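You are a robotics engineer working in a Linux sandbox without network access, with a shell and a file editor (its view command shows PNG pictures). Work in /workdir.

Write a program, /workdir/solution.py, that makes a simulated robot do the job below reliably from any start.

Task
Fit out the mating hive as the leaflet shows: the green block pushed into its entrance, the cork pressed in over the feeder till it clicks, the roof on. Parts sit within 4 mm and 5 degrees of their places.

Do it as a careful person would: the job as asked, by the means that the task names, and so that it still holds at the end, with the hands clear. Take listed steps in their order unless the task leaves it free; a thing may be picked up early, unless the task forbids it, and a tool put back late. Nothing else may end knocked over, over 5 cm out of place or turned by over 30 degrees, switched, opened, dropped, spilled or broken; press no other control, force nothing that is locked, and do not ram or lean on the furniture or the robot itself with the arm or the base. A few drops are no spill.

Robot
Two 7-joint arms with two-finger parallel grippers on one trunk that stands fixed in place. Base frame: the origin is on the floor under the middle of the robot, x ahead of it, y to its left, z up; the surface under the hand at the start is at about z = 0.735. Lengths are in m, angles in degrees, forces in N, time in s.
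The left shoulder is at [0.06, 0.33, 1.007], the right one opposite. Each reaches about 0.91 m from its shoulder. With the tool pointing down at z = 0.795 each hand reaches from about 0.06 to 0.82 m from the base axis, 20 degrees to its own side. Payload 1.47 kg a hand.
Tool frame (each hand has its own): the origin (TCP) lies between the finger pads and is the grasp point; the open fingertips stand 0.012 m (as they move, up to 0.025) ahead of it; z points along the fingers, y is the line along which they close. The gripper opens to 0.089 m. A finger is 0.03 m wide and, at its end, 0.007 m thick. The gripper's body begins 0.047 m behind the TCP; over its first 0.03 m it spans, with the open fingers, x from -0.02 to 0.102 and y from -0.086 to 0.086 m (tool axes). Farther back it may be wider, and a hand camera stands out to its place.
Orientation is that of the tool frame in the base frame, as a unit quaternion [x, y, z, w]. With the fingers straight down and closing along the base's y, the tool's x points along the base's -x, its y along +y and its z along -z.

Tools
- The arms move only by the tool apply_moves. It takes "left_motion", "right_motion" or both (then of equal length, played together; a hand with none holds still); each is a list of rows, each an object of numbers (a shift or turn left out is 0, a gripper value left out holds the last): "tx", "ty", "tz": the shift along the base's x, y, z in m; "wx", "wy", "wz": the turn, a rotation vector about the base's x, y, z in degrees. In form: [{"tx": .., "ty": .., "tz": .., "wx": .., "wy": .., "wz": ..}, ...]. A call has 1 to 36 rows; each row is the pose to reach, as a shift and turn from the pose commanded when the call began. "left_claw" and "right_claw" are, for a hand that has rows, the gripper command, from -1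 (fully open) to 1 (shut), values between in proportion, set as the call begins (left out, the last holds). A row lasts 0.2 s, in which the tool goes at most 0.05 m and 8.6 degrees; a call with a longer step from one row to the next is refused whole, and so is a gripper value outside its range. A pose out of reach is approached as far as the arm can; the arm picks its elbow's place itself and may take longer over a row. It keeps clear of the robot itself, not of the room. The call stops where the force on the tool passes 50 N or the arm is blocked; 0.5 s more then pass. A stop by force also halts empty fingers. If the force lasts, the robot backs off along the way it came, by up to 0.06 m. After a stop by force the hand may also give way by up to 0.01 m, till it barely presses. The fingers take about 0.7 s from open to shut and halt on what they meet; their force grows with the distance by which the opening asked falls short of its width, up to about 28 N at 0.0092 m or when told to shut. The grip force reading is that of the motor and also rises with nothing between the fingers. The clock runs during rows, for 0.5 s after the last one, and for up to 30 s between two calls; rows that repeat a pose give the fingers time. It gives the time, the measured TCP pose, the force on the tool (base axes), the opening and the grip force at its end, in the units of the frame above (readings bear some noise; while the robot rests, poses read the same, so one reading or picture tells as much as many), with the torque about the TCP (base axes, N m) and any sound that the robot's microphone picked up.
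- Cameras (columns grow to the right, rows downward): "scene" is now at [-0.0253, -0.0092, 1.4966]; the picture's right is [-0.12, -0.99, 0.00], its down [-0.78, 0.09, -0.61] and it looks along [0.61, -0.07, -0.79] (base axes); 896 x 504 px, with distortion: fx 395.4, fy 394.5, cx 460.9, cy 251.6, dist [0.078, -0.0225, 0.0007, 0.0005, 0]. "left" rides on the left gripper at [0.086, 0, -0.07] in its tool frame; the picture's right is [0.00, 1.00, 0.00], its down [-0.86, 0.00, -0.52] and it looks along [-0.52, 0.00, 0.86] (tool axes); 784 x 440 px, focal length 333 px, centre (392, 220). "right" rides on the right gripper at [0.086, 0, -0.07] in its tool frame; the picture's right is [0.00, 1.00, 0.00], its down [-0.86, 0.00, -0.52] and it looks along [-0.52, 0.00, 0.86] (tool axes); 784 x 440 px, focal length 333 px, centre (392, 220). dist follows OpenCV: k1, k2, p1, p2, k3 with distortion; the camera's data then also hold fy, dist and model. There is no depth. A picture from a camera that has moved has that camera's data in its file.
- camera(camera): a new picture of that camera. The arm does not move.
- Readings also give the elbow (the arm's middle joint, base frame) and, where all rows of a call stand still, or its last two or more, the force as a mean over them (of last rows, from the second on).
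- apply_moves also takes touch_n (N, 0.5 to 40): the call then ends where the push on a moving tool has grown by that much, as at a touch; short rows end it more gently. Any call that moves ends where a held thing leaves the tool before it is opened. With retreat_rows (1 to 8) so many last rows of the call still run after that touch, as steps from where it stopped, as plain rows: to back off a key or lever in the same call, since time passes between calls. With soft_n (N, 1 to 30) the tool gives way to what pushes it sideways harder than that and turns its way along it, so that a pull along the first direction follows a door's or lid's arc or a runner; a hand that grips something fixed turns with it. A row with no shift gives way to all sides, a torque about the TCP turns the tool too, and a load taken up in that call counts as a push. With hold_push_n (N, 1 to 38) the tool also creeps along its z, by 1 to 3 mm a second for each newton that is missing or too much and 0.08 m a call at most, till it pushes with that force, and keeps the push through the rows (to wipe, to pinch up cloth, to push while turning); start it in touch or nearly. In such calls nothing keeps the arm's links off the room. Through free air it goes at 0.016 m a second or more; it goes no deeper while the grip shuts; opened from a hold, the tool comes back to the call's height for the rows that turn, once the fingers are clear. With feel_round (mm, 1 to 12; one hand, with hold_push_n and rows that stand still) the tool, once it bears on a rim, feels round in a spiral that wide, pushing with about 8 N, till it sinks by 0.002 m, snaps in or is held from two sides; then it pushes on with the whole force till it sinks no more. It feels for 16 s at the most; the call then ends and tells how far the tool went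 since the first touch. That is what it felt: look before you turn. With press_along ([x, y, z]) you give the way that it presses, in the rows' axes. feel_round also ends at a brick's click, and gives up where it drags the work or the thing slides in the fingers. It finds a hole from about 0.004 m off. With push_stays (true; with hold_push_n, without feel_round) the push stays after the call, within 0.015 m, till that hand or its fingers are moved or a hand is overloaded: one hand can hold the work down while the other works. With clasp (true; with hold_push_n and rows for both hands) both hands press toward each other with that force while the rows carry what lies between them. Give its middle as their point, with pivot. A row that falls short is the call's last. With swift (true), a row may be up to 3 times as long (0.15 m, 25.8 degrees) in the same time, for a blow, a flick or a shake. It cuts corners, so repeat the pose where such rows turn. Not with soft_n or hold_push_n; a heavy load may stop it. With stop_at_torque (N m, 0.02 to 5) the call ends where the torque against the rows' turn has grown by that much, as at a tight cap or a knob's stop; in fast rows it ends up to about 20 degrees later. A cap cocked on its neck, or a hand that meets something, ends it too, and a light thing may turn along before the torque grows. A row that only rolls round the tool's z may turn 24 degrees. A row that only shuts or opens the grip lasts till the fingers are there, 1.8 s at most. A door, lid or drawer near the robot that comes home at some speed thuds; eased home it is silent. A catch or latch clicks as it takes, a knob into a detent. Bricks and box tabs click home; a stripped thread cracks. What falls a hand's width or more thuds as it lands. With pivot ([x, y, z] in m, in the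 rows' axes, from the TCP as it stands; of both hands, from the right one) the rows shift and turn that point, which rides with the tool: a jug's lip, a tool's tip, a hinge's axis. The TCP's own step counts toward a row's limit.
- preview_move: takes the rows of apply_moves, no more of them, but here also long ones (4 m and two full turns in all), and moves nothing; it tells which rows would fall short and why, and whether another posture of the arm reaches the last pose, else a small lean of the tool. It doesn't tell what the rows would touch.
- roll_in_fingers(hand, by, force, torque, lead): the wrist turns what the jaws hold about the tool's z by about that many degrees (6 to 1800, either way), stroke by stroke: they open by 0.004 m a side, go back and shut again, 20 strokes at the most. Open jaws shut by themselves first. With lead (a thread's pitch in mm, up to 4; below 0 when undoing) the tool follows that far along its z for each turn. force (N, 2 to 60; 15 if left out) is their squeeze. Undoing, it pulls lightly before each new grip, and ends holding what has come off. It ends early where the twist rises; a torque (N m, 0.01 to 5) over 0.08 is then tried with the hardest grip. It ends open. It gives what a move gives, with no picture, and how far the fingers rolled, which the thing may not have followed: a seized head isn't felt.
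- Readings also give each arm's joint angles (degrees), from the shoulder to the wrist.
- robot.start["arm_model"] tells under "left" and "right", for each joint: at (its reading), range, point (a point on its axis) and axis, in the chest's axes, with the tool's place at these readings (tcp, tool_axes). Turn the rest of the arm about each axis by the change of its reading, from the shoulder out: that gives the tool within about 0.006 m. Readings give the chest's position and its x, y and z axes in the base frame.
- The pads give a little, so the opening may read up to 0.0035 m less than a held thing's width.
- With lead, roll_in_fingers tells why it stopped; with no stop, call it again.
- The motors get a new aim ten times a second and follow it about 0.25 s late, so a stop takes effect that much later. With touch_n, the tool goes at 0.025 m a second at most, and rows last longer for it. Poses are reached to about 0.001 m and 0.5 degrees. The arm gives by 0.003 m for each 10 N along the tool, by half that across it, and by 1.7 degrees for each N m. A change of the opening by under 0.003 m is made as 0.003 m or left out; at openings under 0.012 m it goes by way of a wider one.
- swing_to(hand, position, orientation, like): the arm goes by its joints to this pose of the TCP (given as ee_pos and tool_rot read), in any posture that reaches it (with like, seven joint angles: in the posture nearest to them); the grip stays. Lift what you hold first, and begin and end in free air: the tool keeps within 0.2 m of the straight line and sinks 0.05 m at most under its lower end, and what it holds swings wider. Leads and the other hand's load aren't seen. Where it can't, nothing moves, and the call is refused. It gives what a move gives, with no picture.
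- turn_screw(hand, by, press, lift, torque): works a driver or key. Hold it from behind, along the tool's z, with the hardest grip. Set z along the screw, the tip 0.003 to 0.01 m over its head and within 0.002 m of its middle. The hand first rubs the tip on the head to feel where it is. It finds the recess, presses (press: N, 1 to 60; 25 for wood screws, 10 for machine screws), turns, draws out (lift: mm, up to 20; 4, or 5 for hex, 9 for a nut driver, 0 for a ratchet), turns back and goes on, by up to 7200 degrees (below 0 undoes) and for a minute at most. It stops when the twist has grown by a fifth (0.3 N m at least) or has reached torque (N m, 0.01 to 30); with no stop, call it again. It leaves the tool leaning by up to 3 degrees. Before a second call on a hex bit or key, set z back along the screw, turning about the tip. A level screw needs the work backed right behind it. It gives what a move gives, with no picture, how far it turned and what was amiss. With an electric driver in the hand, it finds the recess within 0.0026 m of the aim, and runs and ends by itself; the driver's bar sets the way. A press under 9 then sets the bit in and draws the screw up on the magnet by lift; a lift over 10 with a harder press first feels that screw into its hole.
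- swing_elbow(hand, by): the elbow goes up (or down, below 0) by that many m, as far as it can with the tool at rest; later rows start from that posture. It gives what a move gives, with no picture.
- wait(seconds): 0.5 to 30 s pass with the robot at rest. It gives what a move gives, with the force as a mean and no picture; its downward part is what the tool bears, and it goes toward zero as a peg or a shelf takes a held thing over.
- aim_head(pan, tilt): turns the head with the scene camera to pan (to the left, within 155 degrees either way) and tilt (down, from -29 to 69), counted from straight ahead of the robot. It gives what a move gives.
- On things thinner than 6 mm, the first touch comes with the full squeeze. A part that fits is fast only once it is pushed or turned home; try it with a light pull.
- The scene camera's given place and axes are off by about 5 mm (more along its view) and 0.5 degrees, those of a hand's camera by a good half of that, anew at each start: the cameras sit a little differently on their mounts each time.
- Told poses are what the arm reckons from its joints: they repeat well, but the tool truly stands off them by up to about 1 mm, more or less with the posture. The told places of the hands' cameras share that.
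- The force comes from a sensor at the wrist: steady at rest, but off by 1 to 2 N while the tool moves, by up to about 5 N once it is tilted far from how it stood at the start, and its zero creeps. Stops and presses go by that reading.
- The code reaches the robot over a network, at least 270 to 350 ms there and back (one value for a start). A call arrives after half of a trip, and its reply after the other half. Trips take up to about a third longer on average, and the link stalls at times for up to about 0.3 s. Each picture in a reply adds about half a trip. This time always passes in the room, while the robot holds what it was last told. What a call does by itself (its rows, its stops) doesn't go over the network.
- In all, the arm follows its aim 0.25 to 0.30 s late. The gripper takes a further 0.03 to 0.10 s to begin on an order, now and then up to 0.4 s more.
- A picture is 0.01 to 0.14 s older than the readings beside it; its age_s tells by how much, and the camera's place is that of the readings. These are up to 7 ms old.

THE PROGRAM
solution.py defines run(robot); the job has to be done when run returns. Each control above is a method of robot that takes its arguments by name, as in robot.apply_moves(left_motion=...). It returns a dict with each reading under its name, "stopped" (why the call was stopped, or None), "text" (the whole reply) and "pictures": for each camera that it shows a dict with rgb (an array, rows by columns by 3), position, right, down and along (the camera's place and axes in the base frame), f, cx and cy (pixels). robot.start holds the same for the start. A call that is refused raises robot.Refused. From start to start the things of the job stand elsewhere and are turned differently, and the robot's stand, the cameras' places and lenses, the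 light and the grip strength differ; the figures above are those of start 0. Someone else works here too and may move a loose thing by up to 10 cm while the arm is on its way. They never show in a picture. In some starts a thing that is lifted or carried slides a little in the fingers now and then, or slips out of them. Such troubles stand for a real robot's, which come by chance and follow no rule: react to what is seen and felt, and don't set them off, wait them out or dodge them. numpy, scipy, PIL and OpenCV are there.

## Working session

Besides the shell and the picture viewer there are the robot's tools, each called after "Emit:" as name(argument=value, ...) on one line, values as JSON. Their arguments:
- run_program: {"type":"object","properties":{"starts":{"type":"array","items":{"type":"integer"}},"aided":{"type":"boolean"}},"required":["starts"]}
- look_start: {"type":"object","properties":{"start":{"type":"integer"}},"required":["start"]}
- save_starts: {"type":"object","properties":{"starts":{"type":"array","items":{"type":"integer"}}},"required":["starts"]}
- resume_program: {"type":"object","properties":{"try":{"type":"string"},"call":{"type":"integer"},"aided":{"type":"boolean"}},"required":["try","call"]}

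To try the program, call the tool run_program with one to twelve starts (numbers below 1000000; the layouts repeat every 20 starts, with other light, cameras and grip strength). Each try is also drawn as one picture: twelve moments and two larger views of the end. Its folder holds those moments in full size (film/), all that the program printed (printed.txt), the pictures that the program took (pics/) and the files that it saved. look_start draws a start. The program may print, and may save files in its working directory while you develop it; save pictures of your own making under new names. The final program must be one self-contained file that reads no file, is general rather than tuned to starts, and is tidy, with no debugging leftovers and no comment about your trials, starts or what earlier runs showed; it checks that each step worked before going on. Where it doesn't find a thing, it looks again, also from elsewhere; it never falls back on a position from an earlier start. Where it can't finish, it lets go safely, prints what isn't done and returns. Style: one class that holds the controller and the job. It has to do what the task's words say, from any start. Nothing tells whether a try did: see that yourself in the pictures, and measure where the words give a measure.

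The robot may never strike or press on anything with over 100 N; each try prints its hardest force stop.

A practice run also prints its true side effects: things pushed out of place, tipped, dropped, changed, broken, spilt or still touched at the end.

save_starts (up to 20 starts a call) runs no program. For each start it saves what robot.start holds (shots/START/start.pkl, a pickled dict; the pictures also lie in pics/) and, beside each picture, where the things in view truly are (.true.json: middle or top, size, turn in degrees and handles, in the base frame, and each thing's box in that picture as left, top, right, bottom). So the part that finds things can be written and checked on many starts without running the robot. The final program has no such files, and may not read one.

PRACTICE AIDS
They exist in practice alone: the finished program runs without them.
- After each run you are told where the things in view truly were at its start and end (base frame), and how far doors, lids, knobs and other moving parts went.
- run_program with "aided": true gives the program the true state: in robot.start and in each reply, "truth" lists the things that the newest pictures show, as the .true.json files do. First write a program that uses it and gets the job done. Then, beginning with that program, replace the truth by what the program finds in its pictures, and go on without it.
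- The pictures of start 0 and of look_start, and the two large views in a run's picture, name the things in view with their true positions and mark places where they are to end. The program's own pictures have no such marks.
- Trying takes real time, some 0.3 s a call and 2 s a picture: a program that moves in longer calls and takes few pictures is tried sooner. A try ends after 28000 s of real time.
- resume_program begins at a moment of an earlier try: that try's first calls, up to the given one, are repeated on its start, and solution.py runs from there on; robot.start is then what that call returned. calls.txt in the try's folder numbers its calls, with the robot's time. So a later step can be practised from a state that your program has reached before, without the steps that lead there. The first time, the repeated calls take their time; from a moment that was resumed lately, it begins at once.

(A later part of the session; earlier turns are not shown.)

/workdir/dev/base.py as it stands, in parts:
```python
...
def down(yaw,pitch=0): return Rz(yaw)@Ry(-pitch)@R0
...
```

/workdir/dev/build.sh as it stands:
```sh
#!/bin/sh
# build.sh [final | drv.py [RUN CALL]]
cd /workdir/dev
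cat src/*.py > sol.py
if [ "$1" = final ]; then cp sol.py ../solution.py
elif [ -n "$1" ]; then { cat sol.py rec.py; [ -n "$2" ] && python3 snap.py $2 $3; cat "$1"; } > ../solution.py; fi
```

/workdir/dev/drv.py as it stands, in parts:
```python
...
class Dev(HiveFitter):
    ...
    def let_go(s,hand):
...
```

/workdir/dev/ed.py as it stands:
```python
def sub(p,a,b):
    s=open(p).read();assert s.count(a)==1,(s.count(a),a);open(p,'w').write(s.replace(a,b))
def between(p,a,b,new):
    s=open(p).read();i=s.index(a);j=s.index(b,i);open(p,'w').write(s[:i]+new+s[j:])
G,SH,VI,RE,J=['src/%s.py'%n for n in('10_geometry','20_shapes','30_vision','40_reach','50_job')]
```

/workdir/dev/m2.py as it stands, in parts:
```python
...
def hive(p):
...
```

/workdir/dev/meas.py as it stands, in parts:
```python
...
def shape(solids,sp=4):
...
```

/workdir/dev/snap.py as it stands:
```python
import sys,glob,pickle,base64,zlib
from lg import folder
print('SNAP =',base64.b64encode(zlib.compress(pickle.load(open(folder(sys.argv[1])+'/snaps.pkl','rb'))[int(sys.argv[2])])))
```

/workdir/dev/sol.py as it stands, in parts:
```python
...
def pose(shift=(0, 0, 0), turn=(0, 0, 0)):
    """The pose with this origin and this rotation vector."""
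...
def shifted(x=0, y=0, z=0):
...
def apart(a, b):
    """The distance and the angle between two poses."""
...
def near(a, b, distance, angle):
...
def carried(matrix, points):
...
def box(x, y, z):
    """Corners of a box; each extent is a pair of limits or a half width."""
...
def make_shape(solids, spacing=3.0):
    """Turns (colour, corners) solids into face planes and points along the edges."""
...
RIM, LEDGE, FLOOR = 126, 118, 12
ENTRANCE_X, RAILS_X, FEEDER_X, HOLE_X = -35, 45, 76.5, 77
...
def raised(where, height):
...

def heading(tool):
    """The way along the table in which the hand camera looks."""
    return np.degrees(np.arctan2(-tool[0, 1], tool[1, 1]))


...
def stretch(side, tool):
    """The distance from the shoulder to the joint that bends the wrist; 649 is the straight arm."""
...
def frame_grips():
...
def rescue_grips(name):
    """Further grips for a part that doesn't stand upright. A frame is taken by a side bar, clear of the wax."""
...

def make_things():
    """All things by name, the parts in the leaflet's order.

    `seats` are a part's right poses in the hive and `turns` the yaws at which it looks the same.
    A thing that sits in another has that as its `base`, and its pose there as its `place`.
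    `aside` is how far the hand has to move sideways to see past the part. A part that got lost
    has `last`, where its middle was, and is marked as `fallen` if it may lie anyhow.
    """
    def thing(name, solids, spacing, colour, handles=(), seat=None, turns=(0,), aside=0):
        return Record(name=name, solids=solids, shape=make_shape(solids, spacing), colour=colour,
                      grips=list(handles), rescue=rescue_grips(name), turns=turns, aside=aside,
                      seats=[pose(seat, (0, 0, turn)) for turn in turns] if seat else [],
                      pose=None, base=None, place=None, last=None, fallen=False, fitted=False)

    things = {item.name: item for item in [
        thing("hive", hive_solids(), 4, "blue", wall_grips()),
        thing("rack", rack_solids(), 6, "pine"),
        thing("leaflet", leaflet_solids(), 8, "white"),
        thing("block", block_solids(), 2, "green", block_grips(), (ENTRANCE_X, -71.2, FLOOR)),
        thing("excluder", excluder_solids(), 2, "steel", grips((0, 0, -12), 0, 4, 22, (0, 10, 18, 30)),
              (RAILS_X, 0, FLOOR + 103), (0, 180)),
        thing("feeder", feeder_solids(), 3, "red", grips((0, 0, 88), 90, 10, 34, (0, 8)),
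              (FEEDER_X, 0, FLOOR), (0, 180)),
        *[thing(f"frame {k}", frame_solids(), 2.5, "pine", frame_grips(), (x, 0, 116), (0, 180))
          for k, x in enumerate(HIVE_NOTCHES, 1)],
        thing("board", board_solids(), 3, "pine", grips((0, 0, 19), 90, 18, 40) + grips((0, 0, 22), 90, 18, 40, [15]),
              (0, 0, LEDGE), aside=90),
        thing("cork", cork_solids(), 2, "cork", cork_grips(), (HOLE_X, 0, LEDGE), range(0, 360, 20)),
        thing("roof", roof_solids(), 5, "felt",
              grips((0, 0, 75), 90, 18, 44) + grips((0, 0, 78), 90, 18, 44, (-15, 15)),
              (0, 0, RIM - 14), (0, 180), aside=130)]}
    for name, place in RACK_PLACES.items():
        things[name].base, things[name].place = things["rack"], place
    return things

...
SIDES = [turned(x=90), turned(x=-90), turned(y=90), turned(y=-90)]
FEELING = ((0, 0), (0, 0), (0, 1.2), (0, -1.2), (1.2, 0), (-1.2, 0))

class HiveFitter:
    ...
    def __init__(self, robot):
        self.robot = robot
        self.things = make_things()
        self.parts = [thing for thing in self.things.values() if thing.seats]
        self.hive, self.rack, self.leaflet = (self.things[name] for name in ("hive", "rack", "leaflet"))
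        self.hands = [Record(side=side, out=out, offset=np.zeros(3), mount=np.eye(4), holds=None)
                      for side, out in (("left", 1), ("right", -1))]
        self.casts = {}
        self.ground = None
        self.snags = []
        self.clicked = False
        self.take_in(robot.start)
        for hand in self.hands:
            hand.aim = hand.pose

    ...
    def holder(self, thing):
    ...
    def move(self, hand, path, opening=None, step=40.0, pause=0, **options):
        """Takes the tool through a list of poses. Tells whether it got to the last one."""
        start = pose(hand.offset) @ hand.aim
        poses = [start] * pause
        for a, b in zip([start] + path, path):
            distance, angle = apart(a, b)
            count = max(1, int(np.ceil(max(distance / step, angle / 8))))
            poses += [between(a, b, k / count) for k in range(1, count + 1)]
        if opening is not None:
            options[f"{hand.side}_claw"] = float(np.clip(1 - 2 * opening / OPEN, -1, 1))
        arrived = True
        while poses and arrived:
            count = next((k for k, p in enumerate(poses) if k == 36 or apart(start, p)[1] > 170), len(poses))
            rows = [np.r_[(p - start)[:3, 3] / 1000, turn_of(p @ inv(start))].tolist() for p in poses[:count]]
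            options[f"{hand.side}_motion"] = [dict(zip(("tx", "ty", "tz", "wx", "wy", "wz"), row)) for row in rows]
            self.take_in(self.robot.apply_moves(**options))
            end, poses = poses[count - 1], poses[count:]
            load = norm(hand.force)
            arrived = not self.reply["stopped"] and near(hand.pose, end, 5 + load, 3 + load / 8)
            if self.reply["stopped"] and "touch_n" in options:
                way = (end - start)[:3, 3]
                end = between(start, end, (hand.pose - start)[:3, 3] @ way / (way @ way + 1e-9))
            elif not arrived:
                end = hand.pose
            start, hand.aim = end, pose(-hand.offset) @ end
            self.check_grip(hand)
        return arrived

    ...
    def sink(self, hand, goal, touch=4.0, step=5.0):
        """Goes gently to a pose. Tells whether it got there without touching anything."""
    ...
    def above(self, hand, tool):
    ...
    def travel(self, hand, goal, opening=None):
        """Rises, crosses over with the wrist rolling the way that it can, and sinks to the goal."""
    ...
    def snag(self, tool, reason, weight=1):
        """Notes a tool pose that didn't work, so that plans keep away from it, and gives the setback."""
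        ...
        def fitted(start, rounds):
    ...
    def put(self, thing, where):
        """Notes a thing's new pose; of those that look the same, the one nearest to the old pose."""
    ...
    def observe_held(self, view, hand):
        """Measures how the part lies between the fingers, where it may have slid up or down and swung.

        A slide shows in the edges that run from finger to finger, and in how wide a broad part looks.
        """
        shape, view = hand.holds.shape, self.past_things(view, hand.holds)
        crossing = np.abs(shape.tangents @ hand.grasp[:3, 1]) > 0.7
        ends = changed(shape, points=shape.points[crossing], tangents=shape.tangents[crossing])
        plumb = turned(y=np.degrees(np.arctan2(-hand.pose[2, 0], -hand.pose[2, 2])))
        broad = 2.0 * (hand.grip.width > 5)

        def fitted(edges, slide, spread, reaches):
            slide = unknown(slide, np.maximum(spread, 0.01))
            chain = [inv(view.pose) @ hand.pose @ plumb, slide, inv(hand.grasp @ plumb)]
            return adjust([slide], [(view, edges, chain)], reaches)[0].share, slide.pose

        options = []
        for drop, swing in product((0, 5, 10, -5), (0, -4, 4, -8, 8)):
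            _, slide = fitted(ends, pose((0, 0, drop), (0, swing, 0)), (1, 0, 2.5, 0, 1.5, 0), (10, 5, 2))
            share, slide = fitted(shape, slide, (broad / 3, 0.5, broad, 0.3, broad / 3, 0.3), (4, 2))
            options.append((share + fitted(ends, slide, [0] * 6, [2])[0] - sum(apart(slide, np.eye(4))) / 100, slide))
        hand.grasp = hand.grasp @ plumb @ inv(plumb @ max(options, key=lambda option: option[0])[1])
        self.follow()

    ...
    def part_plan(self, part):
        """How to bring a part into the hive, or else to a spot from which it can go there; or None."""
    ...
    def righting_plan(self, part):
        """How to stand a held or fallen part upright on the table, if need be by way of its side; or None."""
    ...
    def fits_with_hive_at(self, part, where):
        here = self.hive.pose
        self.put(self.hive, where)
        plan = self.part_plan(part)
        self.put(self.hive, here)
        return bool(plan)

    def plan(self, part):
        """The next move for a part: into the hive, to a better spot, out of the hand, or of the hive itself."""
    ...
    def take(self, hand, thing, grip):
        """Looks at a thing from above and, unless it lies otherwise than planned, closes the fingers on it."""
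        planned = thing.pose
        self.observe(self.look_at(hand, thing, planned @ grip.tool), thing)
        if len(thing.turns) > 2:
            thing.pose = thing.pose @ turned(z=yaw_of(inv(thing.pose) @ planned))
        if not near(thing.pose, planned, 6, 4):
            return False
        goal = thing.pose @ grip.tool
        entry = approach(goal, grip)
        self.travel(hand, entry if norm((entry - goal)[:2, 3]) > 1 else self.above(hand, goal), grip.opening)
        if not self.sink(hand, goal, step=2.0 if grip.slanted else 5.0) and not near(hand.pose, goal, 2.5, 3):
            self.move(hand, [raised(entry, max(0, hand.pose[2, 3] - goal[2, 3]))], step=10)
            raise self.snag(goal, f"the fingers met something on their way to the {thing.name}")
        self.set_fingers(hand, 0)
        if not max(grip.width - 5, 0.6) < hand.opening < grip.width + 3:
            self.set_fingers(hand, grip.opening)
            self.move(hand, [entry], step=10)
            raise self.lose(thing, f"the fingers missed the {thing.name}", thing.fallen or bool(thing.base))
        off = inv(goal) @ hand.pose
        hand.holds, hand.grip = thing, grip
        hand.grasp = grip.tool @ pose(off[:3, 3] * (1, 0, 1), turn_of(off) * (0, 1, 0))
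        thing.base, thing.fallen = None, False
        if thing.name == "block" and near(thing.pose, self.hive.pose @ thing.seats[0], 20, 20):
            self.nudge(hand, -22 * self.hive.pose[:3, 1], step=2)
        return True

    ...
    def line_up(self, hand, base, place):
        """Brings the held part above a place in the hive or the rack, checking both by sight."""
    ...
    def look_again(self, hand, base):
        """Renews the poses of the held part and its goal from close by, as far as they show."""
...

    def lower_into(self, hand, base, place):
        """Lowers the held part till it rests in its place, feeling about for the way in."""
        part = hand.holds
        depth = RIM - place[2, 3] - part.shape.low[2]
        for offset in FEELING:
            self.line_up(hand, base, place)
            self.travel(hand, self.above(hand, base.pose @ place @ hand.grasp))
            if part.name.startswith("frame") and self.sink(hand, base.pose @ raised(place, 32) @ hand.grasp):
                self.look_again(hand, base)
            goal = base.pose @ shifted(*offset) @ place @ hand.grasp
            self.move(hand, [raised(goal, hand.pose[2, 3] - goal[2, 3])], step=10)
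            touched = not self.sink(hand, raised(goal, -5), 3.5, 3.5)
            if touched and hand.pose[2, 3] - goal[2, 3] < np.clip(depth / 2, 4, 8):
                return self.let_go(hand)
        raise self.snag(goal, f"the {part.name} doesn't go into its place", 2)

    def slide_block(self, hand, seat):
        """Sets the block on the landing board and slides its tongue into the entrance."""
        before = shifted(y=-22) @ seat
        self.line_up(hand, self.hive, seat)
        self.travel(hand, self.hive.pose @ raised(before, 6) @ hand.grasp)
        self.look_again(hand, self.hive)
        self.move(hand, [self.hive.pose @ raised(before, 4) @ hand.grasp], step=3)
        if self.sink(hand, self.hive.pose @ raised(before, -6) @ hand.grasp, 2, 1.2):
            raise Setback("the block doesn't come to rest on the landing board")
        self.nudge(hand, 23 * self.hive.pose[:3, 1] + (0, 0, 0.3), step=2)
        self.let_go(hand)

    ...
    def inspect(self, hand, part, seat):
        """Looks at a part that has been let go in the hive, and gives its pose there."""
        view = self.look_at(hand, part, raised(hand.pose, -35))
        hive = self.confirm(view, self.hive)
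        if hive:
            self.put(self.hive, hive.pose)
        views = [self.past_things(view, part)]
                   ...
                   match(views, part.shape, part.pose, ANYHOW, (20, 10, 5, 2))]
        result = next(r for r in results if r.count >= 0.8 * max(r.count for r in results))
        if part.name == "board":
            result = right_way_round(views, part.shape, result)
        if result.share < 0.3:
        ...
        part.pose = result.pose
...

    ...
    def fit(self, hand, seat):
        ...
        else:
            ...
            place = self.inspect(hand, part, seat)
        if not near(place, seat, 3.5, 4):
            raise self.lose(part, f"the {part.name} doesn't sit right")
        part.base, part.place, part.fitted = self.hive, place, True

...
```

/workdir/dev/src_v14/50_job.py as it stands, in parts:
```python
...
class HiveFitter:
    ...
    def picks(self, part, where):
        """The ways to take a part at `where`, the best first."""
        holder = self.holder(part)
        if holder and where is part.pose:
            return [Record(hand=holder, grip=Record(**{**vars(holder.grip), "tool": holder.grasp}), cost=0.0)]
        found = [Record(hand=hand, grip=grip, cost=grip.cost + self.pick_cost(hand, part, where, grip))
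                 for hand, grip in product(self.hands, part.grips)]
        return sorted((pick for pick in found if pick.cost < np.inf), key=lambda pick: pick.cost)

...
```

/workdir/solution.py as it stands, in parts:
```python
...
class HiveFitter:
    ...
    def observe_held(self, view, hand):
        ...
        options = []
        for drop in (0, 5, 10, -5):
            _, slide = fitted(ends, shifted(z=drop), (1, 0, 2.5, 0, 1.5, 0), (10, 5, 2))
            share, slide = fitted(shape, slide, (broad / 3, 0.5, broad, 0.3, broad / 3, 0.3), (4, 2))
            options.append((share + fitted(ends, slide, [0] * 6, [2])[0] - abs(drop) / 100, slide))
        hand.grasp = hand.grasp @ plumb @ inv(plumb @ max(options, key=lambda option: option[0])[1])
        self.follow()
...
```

```bash
cd /workdir/dev; cat > e.py <<'E'
from ed import *
sub(J,'''        for drop, swing in product((0, 5, 10, -5), (0, -4, 4, -8, 8)):
            _, slide = fitted(ends, pose((0, 0, drop), (0, swing, 0)), (1, 0, 2.5, 0, 1.5, 0), (10, 5, 2))
            share, slide = fitted(shape, slide, (broad / 3, 0.5, broad, 0.3, broad / 3, 0.3), (4, 2))
            options.append((share + fitted(ends, slide, [0] * 6, [2])[0] - sum(apart(slide, np.eye(4))) / 100, slide))
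''','''        for drop in (0, 5, 10, -5):
            _, slide = fitted(ends, shifted(z=drop), (1, 0, 2.5, 0, 1.5, 0), (10, 5, 2))
            share, slide = fitted(shape, slide, (broad / 3, 0.5, broad, 0.3, broad / 3, 0.3), (4, 2))
            options.append((share + fitted(ends, slide, [0] * 6, [2])[0] - abs(drop) / 100, slide))
''')
# stop on the row's line
sub(J,'''            end, poses = poses[count - 1], poses[count:]
            load = norm(hand.force)
            arrived = not self.reply["stopped"] and near(hand.pose, end, 5 + load, 3 + load / 8)
            if self.reply["stopped"] and "touch_n" in options:
                way = (end - start)[:3, 3]
                end = between(start, end, (hand.pose - start)[:3, 3] @ way / (way @ way + 1e-9))
''','''            sent, end, poses = [start] + poses[:count], poses[count - 1], poses[count:]
            load = norm(hand.force)
            arrived = not self.reply["stopped"] and near(hand.pose, end, 5 + load, 3 + load / 8)
            if self.reply["stopped"] and "touch_n" in options:
                end = nearest_on(sent, hand.pose)
''')
sub(RE,'''def heading(tool):''','''def nearest_on(path, where):
    """The pose along a path that lies nearest to the given one."""
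    poses = [between(a, b, share) for a, b in zip(path, path[1:]) for share in np.linspace(0, 1, 21)]
    return min(poses, key=lambda p: norm((p - where)[:3, 3]))


def heading(tool):''')
sub(RE,'''def make_things():''','''def way_in(place, corner, mouth, dip):
    """The poses by which a part gets into a place that leaves it 1 mm on each side from the height `mouth` down.

    Tipped a little, the part dips one corner in, takes that up against the wall and then comes level.
    """
    sides = np.sign(corner[:2])
    pivot = raised(place, mouth - dip - carried(place, corner)[2]) @ pose(corner)
    slide, tip = -0.6 * dip * sides, np.degrees(dip) * sides / np.maximum(np.abs(corner[:2]), 1)

    def at(height=0):
        return pivot @ pose((*slide, height), (-tip[1], tip[0], 0)) @ pose(-corner)

    path = [at(dip + 5), at(), at()]
    for axis in np.flatnonzero(sides):
        slide[axis] = 2.6 * sides[axis]
        path += [at(), at()]
        slide[axis], tip[axis] = 1.7 * sides[axis], 0
        path += [at(), at()]
    return path


def make_things():''')
sub(RE,'''    `aside` is how far the hand has to move sideways to see past the part. A part that got lost
    has `last`, where its middle was, and is marked as `fallen` if it may lie anyhow.
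    """
    def thing(name, solids, spacing, colour, handles=(), seat=None, turns=(0,), aside=0):
        return Record(name=name, solids=solids, shape=make_shape(solids, spacing), colour=colour,
                      grips=list(handles), rescue=rescue_grips(name), turns=turns, aside=aside,
''','''    `aside` is how far the hand has to move sideways to see past the part, and `lead` describes
    a tight fit for way_in. A part that got lost has `last`, where its middle was, and is marked
    as `fallen` if it may lie anyhow.
    """
    def thing(name, solids, spacing, colour, handles=(), seat=None, turns=(0,), aside=0, lead=None):
        return Record(name=name, solids=solids, shape=make_shape(solids, spacing), colour=colour,
                      grips=list(handles), rescue=rescue_grips(name), turns=turns, aside=aside, lead=lead,
''')
sub(RE,'''(RAILS_X, 0, FLOOR + 103), (0, 180)),''','''(RAILS_X, 0, FLOOR + 103), (0, 180), lead=((0, 51, -103), LEDGE, 5)),''')
sub(RE,'''frame_grips(), (x, 0, 116), (0, 180))
''','''frame_grips(), (x, 0, 116), (0, 180),
                lead=((0, 60, -14), RIM, 2.8))
''')
sub(RE,'''(0, 0, LEDGE), aside=90),''','''(0, 0, LEDGE), aside=90, lead=((106, 60, 0), RIM, 4)),''')
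between(J,'    def lower_into(','    def slide_block(','''    def lead_in(self, hand, place, attempt):
        """Gets the held part into the mouth of a tight place, which shoves the hive a little."""
        corner, mouth, dip = hand.holds.lead
        ways = [[self.hive.pose @ p @ hand.grasp for p in way_in(place, np.multiply(corner, (x, y, 1)), mouth, dip)]
                for x, y in product((1, -1), (1, -1))]
        way = sorted(ways, key=lambda way: stretch(hand.side, way[0]))[attempt % 4]
        if not self.move(hand, way, step=2.5, touch_n=6):
            return False
        shove = (way[-1] @ inv(hand.grasp) - self.hive.pose @ place)[:2, 3]
        self.put(self.hive, shifted(*shove) @ self.hive.pose)
        return True

    def lower_into(self, hand, base, place):
        """Lowers the held part till it rests in its place, feeling about for the way in."""
        part = hand.holds
        slack = np.clip((RIM - place[2, 3] - part.shape.low[2]) / 2, 3, 8)
        for attempt, offset in enumerate(FEELING):
            self.line_up(hand, base, place)
            self.travel(hand, self.above(hand, base.pose @ place @ hand.grasp))
            if part.name.startswith("frame") and self.sink(hand, base.pose @ raised(place, 32) @ hand.grasp):
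                self.look_again(hand, base)
            tight = part.lead and base is self.hive
            if tight and not self.lead_in(hand, place, attempt):
                continue
            goal = base.pose @ place @ hand.grasp
            if not tight:
                goal = shifted(*offset) @ goal
                self.move(hand, [raised(goal, hand.pose[2, 3] - goal[2, 3])], step=10)
            if not self.sink(hand, raised(goal, -5), 3.5, 3.5) and hand.pose[2, 3] - goal[2, 3] < slack:
                return self.let_go(hand)
        stuck = base.pose @ place @ hand.grasp
        self.put_by(hand)
        raise self.snag(stuck, f"the {part.name} doesn't go into its place")

''')
sub(J,'''FEELING = ((0, 0), (0, 0), (0, 1.2), (0, -1.2), (1.2, 0), (-1.2, 0))''','''FEELING = ((0, 0), (1, 1), (-1, -1), (1, -1))''')
sub(J,'''        stuck = base.pose @ place @ hand.grasp
        self.put_by(hand)
        raise self.snag(stuck, f"the {part.name} doesn't go into its place")
''','''        hand.doubts = True
        raise self.snag(base.pose @ place @ hand.grasp, f"the {part.name} doesn't go into its place")
''')
sub(J,'''mount=np.eye(4), holds=None)''','''mount=np.eye(4), holds=None, doubts=False)''')
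sub(J,'''        hand.holds, hand.grip = thing, grip
''','''        hand.holds, hand.grip, hand.doubts = thing, grip, False
''')
sub(J,'''        plan = self.part_plan(part)
        if not plan and (self.holder(part) or part.fallen):
            plan = self.righting_plan(part)
        if not plan and not self.holder(part):
''','''        holder = self.holder(part)
        plan = holder and holder.doubts and self.righting_plan(part) or self.part_plan(part)
        if not plan and (holder or part.fallen):
            plan = self.righting_plan(part)
        if not plan and not holder:
''')
sub(J,'''        result = next(r for r in results if r.count >= 0.8 * max(r.count for r in results))
''','''        bottom = carried(self.hive.pose @ seat, part.shape.corners)[:, 2].min()
        results = results[:2] + [r for r in results[2:] if carried(r.pose, part.shape.corners)[:, 2].min() > bottom - 3]
        result = next(r for r in results if r.count >= 0.8 * max(r.count for r in results))
''')
sub(J,'''        if not near(place, seat, 3.5, 4):
''','''        cocked = part.aside and np.ptp(carried(place, box(100, 60, [0]))[:, 2]) > 4
        if cocked or not near(place, seat, 3.5, 4):
''')
E
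python3 e.py; ./build.sh drv.py; grep -h "inspect" /workdir/runs/020_*/dev.txt | awk '{print $4,$5,$6,$8,$9,$10}' | tr -d '[]' | awk '($3>100 && $3<122 && $1*$1<9 && $2*$2<9){print}' | head -30
```

```text
0.8 0.1 117.2 -0.0 -0.1 -0.1
0.9 -1.4 112.2 0.0 -0.1 -0.5
-1.3 -0.2 120.9 -0.0 1.9 0.3
0.7 0.5 111.6 -0.1 -0.2 -0.2
0.9 -0.2 117.4 -0.1 -0.1 -0.3
-0.5 -0.2 111.9 -0.2 -0.1 -0.3
-0.0 0.8 117.5 -0.1 -0.1 -0.1
-1.0 -0.6 112.2 -0.6 0.2 -0.1
0.1 0.5 117.1 0.1 0.0 -0.1
0.6 -0.1 112.0 0.0 -0.2 -0.3
0.0 -0.3 117.6 -0.0 0.0 -0.2
-0.7 0.1 112.0 0.1 0.1 0.1
0.4 -0.1 117.3 -0.0 0.0 0.4
-0.3 -0.4 111.5 0.1 0.1 -0.0
0.1 -0.7 117.2 -0.1 0.1 0.1
-1.7 -0.4 111.5 0.4 0.1 0.0
-0.2 0.2 117.5 -0.1 0.1 0.1
0.5 -0.4 112.1 -0.5 -0.0 -0.1
```

```bash
cd /workdir/dev; wc -l src/*.py; cat build.sh; cat dropbuild.sh; ls /workdir; ls /workdir/runs | tail -20
```

```text
  135 src/10_geometry.py
  130 src/20_shapes.py
  393 src/30_vision.py
  199 src/40_reach.py
  862 src/50_job.py
 1719 total
#!/bin/sh
# build.sh [final | drv.py [RUN CALL]]
cd /workdir/dev
cat src/*.py > sol.py
if [ "$1" = final ]; then cp sol.py ../solution.py
elif [ -n "$1" ]; then { cat sol.py rec.py; [ -n "$2" ] && python3 snap.py $2 $3; cat "$1"; } > ../solution.py; fi
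#!/bin/sh
# dropbuild.sh SALT "dict(...)" [RUN CALL]
cd /workdir/dev
{ cat drv.py drop0.py; echo "SALT=$1"; echo "CHANCE=$2"; } > drop.py; ./build.sh drop.py $3 $4
dev
pics
runs
shots
solution.py
start0
017_start6
017_start8
018_start13
018_start17
018_start19
018_start7
018_start9
019_start17
020_start20
020_start21
020_start22
020_start23
020_start24
020_start25
020_start26
020_start30
020_start31
020_start32
020_start36
020_start38
```

```bash
cd /workdir/dev; cat src/10_geometry.py src/20_shapes.py
```

```text
"""Fits out the mating hive: entrance block, queen excluder, feeder, frames, crown board, cork, roof.

Every thing has a model made of convex solids. The models are matched to the pictures to find the
things, and they are used to choose grasps that leave room for the hand. Lengths are in mm, angles
in degrees, forces in N; a pose is a 4 x 4 matrix.
"""
from contextlib import suppress
from functools import cache
from itertools import combinations, islice, product
from types import SimpleNamespace as Record

import cv2
import numpy as np
from numpy.linalg import inv, norm
from scipy.spatial import ConvexHull
from scipy.spatial.transform import Rotation


# ---------------------------------------------------------------- geometry

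def pose(shift=(0, 0, 0), turn=(0, 0, 0)):
    """The pose with this origin and this rotation vector."""
    matrix = np.eye(4)
    matrix[:3, :3] = cv2.Rodrigues(np.radians(turn, dtype=float))[0]
    matrix[:3, 3] = shift
    return matrix


def shifted(x=0, y=0, z=0):
    return pose((x, y, z))


def turned(x=0, y=0, z=0):
    return pose(turn=(x, y, z))


def turn_of(matrix):
    return Rotation.from_matrix(matrix[:3, :3]).as_rotvec(degrees=True)


def yaw_of(matrix):
    return np.degrees(np.arctan2(matrix[1, 0], matrix[0, 0]))


def slant(matrix):
    """The angle between a pose's z axis and the vertical."""
    return np.degrees(np.arccos(np.clip(matrix[2, 2], -1, 1)))


def apart(a, b):
    """The distance and the angle between two poses."""
    return norm(a[:3, 3] - b[:3, 3]), norm(turn_of(inv(a) @ b))


def near(a, b, distance, angle):
    return bool(norm(a[:3, 3] - b[:3, 3]) < distance and apart(a, b)[1] < angle)


def changed(record, **fields):
    return Record(**{**vars(record), **fields})


def carried(matrix, points):
    return np.asarray(points, float) @ matrix[:3, :3].T + matrix[:3, 3]


def unit(vectors):
    return vectors / (norm(vectors, axis=-1, keepdims=True) + 1e-12)


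def box(x, y, z):
    """Corners of a box; each extent is a pair of limits or a half width."""
    return np.array(list(product(*[(-e, e) if np.isscalar(e) else e for e in (x, y, z)])), float)


def drum(radius, z, x=0):
    """Corners of an upright cylinder between the two heights z."""
    angles = np.radians(np.arange(0, 360, 15))
    return np.array([(x + radius * np.cos(a), radius * np.sin(a), h) for a in angles for h in z])


def make_shape(solids, spacing=3.0):
    """Turns (colour, corners) solids into face planes and points along the edges."""
    planes, colours, owner, points, tangents = [], [], [], [], []
    for index, (colour, corners) in enumerate(solids):
        faces = ConvexHull(corners).equations
        faces = faces[np.unique(faces.round(4) + 0.0, axis=0, return_index=True)[1]]
        planes += list(faces)
        colours += [list(COLOURS).index(colour)] * len(faces)
        owner += [index] * len(faces)
        on_face = np.abs(corners @ faces[:, :3].T + faces[:, 3]) < 1e-3
        for a, b in combinations(range(len(corners)), 2):
            if np.sum(on_face[a] & on_face[b]) >= 2:
                edge = corners[b] - corners[a]
                count = max(1, round(norm(edge) / spacing))
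                points += [corners[a] + edge * (k + 0.5) / count for k in range(count)]
                tangents += [unit(edge)] * count
    planes, corners = np.array(planes), np.vstack([corners for _, corners in solids])
    low, high = corners.min(0), corners.max(0)
    return Record(normals=planes[:, :3], offsets=-planes[:, 3], colours=np.array(colours),
                  owner=np.array(owner), first=np.searchsorted(owner, range(len(solids))),
                  points=np.array(points), tangents=np.array(tangents), corners=corners,
                  low=low, high=high, middle=(low + high) / 2)


def cast(shape, in_camera, rays):
    """Depth at which each camera ray meets the shape (or inf), and the face it meets (or -1)."""
    to_shape = inv(in_camera)
    origin, rays = to_shape[:3, 3], rays @ to_shape[:3, :3].T + 1e-9
    depth, face = np.full(len(rays), np.inf), np.full(len(rays), -1)
    bounds = np.sort([(shape.low - origin) / rays, (shape.high - origin) / rays], axis=0)
    near = np.flatnonzero(np.maximum(bounds[0].max(1), 0) < bounds[1].min(1))
    if len(near):
        slope = rays[near] @ shape.normals.T + 1e-12
        cross = (shape.offsets - shape.normals @ origin) / slope
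        inward = np.where(slope < 0, cross, -np.inf)
        enter = np.maximum.reduceat(inward, shape.first, axis=1)
        leave = np.minimum.reduceat(np.where(slope > 0, cross, np.inf), shape.first, axis=1)
        enter[(enter >= leave) | (enter <= 0)] = np.inf
        depth[near] = enter.min(1)
        face[near] = np.where(shape.owner == enter.argmin(1)[:, None], inward, -np.inf).argmax(1)
        face[np.isinf(depth)] = -1
    return depth, face


def room(points, shape, where, enough=25.0):
    """How far the nearest of the points keeps from a shape, up to `enough`."""
    local = (points - where[:3, 3]) @ where[:3, :3]
    local = local[np.all((local > shape.low - enough) & (local < shape.high + enough), axis=1)]
    if not len(local):
        return enough
    outside = np.maximum.reduceat(local @ shape.normals.T - shape.offsets, shape.first, axis=1)
    return min(enough, outside.min())


# ---------------------------------------------------------------- the things

# Mean and spread of each colour's tint: red over green, blue over green and lightness (see tint_of).
COLOURS = {
    "blue": ((-0.47, 0.54, 0.0), (0.11, 0.13, 1.3)),
    "red": ((1.9, -0.14, -1.0), (0.42, 0.14, 0.9)),
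    "green": ((-0.93, -0.54, -0.7), (0.17, 0.14, 0.9)),
    "yellow": ((0.28, -1.39, -0.1), (0.09, 0.2, 0.9)),
    "felt": ((-0.33, -0.01, -0.5), (0.07, 0.06, 0.45)),
    "pine": ((0.32, -0.48, 0.4), (0.08, 0.08, 1.1)),
    "ply": ((0.29, -0.44, -0.4), (0.07, 0.08, 1.0)),
    "beech": ((0.5, -0.43, -0.3), (0.07, 0.08, 1.0)),
    "cork": ((0.49, -0.48, 0.1), (0.07, 0.07, 0.8)),
    "wax": ((0.58, -1.3, -1.0), (0.12, 0.3, 0.8)),
    "steel": ((-0.06, 0.15, 0.2), (0.11, 0.14, 1.4)),
    "white": ((-0.04, 0.04, 0.7), (0.1, 0.1, 0.9)),
    "black": ((-0.05, 0.12, -1.5), (0.1, 0.1, 0.5)),
    "hole": ((0.3, -0.15, -1.7), (0.3, 0.18, 0.55)),
    "table": ((0.34, -0.15, -0.8), (0.08, 0.06, 0.45)),
}
COLOUR_MEANS, COLOUR_SPREADS = np.transpose(list(COLOURS.values()), (1, 0, 2))

TABLE = 735
# The hive's x runs toward the feeder's bay, and the entrance is in the wall at -y.
RIM, LEDGE, FLOOR = 126, 118, 12
ENTRANCE_X, RAILS_X, FEEDER_X, HOLE_X = -35, 45, 76.5, 77
HIVE_NOTCHES = (19, -15, -49, -83)
RACK_NOTCHES = (63, 21, -21, -63)


def hive_solids():
    door = (ENTRANCE_X - 25, ENTRANCE_X + 25)
    solids = [("ply", box(114, 68, (0, FLOOR))),
              ("yellow", box((-85, 15), (-108, -68), (0, FLOOR))),
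              ("blue", box((-114, door[0]), (-68, -52), (FLOOR, 102))),
              ("blue", box(door, (-68, -52), (31, 102))),
              ("blue", box((door[1], 114), (-68, -52), (FLOOR, 102))),
              ("blue", box(114, (52, 68), (FLOOR, 102)))]
    teeth = np.reshape(sorted([-107, 107] + [x + e for x in HIVE_NOTCHES for e in (-9, 9)]), (-1, 2))
    for side in (-1, 1):
        ledge = (52 * side, 61 * side)
        solids += [("blue", box((102 * side, 114 * side), 52, (FLOOR, 102))),
                   ("blue", box((107 * side, 114 * side), 61, (102, RIM))),
                   ("blue", box(114, (61 * side, 68 * side), (102, RIM))),
                   ("ply", box((102 * side, 107 * side), 52, (102, LEDGE)))]
        solids += [("ply", box((RAILS_X + 3 * s, RAILS_X + 6.5 * s), (47 * side, 52 * side), (FLOOR, 102)))
                   for s in (-1, 1)]
        solids += [("ply", np.vstack([box((a, b), ledge, (102, LEDGE - 2)),
                                      box((a + 2, b - 2), ledge, [LEDGE])])) for a, b in teeth]
    return solids


def frame_solids():
    return [("pine", box(8, 60, (-14, 0))), ("pine", box(7, 40.5, (-96, -91))),
            ("pine", box(7, (-47, -40.5), (-96, -14))), ("pine", box(7, (40.5, 47), (-96, -14))),
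            ("wax", box(1, 40.5, (-91, -14)))]


def excluder_solids():
    return [("steel", box(2, 51, (-103, 0)))]


def rack_solids():
    solids = [("beech", box((-88, 131), 66, (0, 10)))]
    teeth = np.reshape(sorted([-87, 87] + [x + e for x in RACK_NOTCHES for e in (-10.5, 10.5)]), (-1, 2))
    for side in (-1, 1):
        rail = (52 * side, 66 * side)
        solids += [("beech", box(87, rail, (85, 100))),
                   ("beech", box((109 + 4.5 * side, 109 + 14 * side), 45, (10, 35)))]
        solids += [("beech", box(tuple(x), rail, (100, 104))) for x in teeth]
        solids += [("beech", box(tuple(x), rail, (10, 85))) for x in teeth[[0, -1]]]
    return solids


def feeder_solids():
    solids = [("red", box(20, 47, (0, 3))), ("white", box(20, 5, (58, 102)))]
    for side in (-1, 1):
        solids += [("red", box((20 * side, 23 * side), 50, (0, 102))),
                   ("red", box(20, (47 * side, 50 * side), (0, 102)))]
    return solids


def block_solids():
    return [("green", np.vstack([box(29, (-19, 3), (0.9, 21.1)), box(29, (-18.1, 2.1), (0, 22))])),
            ("green", np.vstack([box(24, (2, 17.5), (0, 18)), box(22, [19], (1.5, 16.5))]))]


def board_solids():
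    return [("pine", box(106, 60, (0, 6))), ("beech", box(40, 9, (6, 24))),
            ("hole", drum(11, (1, 6.02), HOLE_X))]


def cork_solids():
    return [("cork", np.vstack([drum(15, (6, 22.5)), drum(13.6, [24])])), ("cork", drum(10.5, (0, 6)))]


def roof_solids():
    solids = [("white", np.vstack([box(123, 77, (0, 34)), box(123, [0], [58])])),
              ("white", box(128, 9, (60, 82)))]
    return solids + [("felt", np.vstack([box(128, [0], (59, 63)), box(128, [y], (33.5, 37.5))]))
                     for y in (-83, 83)]


def leaflet_solids():
    return [("white", np.vstack([box(210, (-97, -92), [4]), box(210, (53, 58), [265])]))]


def fingertip(opening):
    """How far the fingertips stand ahead of the TCP; the fingers swing on links 55 long."""
    return np.sqrt(55 ** 2 - (opening / 2 - 8.9) ** 2) - 30.5


def finger_solids(opening):
    """For each finger its pad, plate, rib, joint and link; the link's knuckle swings out as the fingers shut."""
    out, back = 54.5 - 0.133 * opening, -65 - 0.18 * opening
    link = np.vstack([box(9, (8, 22), [-50]), box(9, [out], (back - 3, back + 5)), box(9, [out - 28], [back - 20])])
    pieces = (box(15.2, (0.4, 2), (-38, -0.5)), box(16.3, (2, 6.9), (-37, -2.7)),
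              box(10.8, (6.9, 12), (-45, -11)), box(17, (5, 19), (-54, -38)), link)
    return [("black", (corners + (0, opening / 2, fingertip(opening))) * (1, side, 1))
            for side in (-1, 1) for corners in pieces]


def wrist_solids():
    """The gripper's body, the wrist and its bulge behind it, and the hand camera on its bracket."""
    return [("white", np.vstack([box(20, 50, [-47]), box(25, 52, [-85]), drum(37, [-150])])),
            ("white", drum(39, (-290, -150))),
            ("white", box((-54, -20), 19, (-150, -82))),
            ("black", np.vstack([box([20], 22, (-110, -67)), box([97], 15, (-100, -66)),
                                 box([105], 15, (-95, -82))]))]
```

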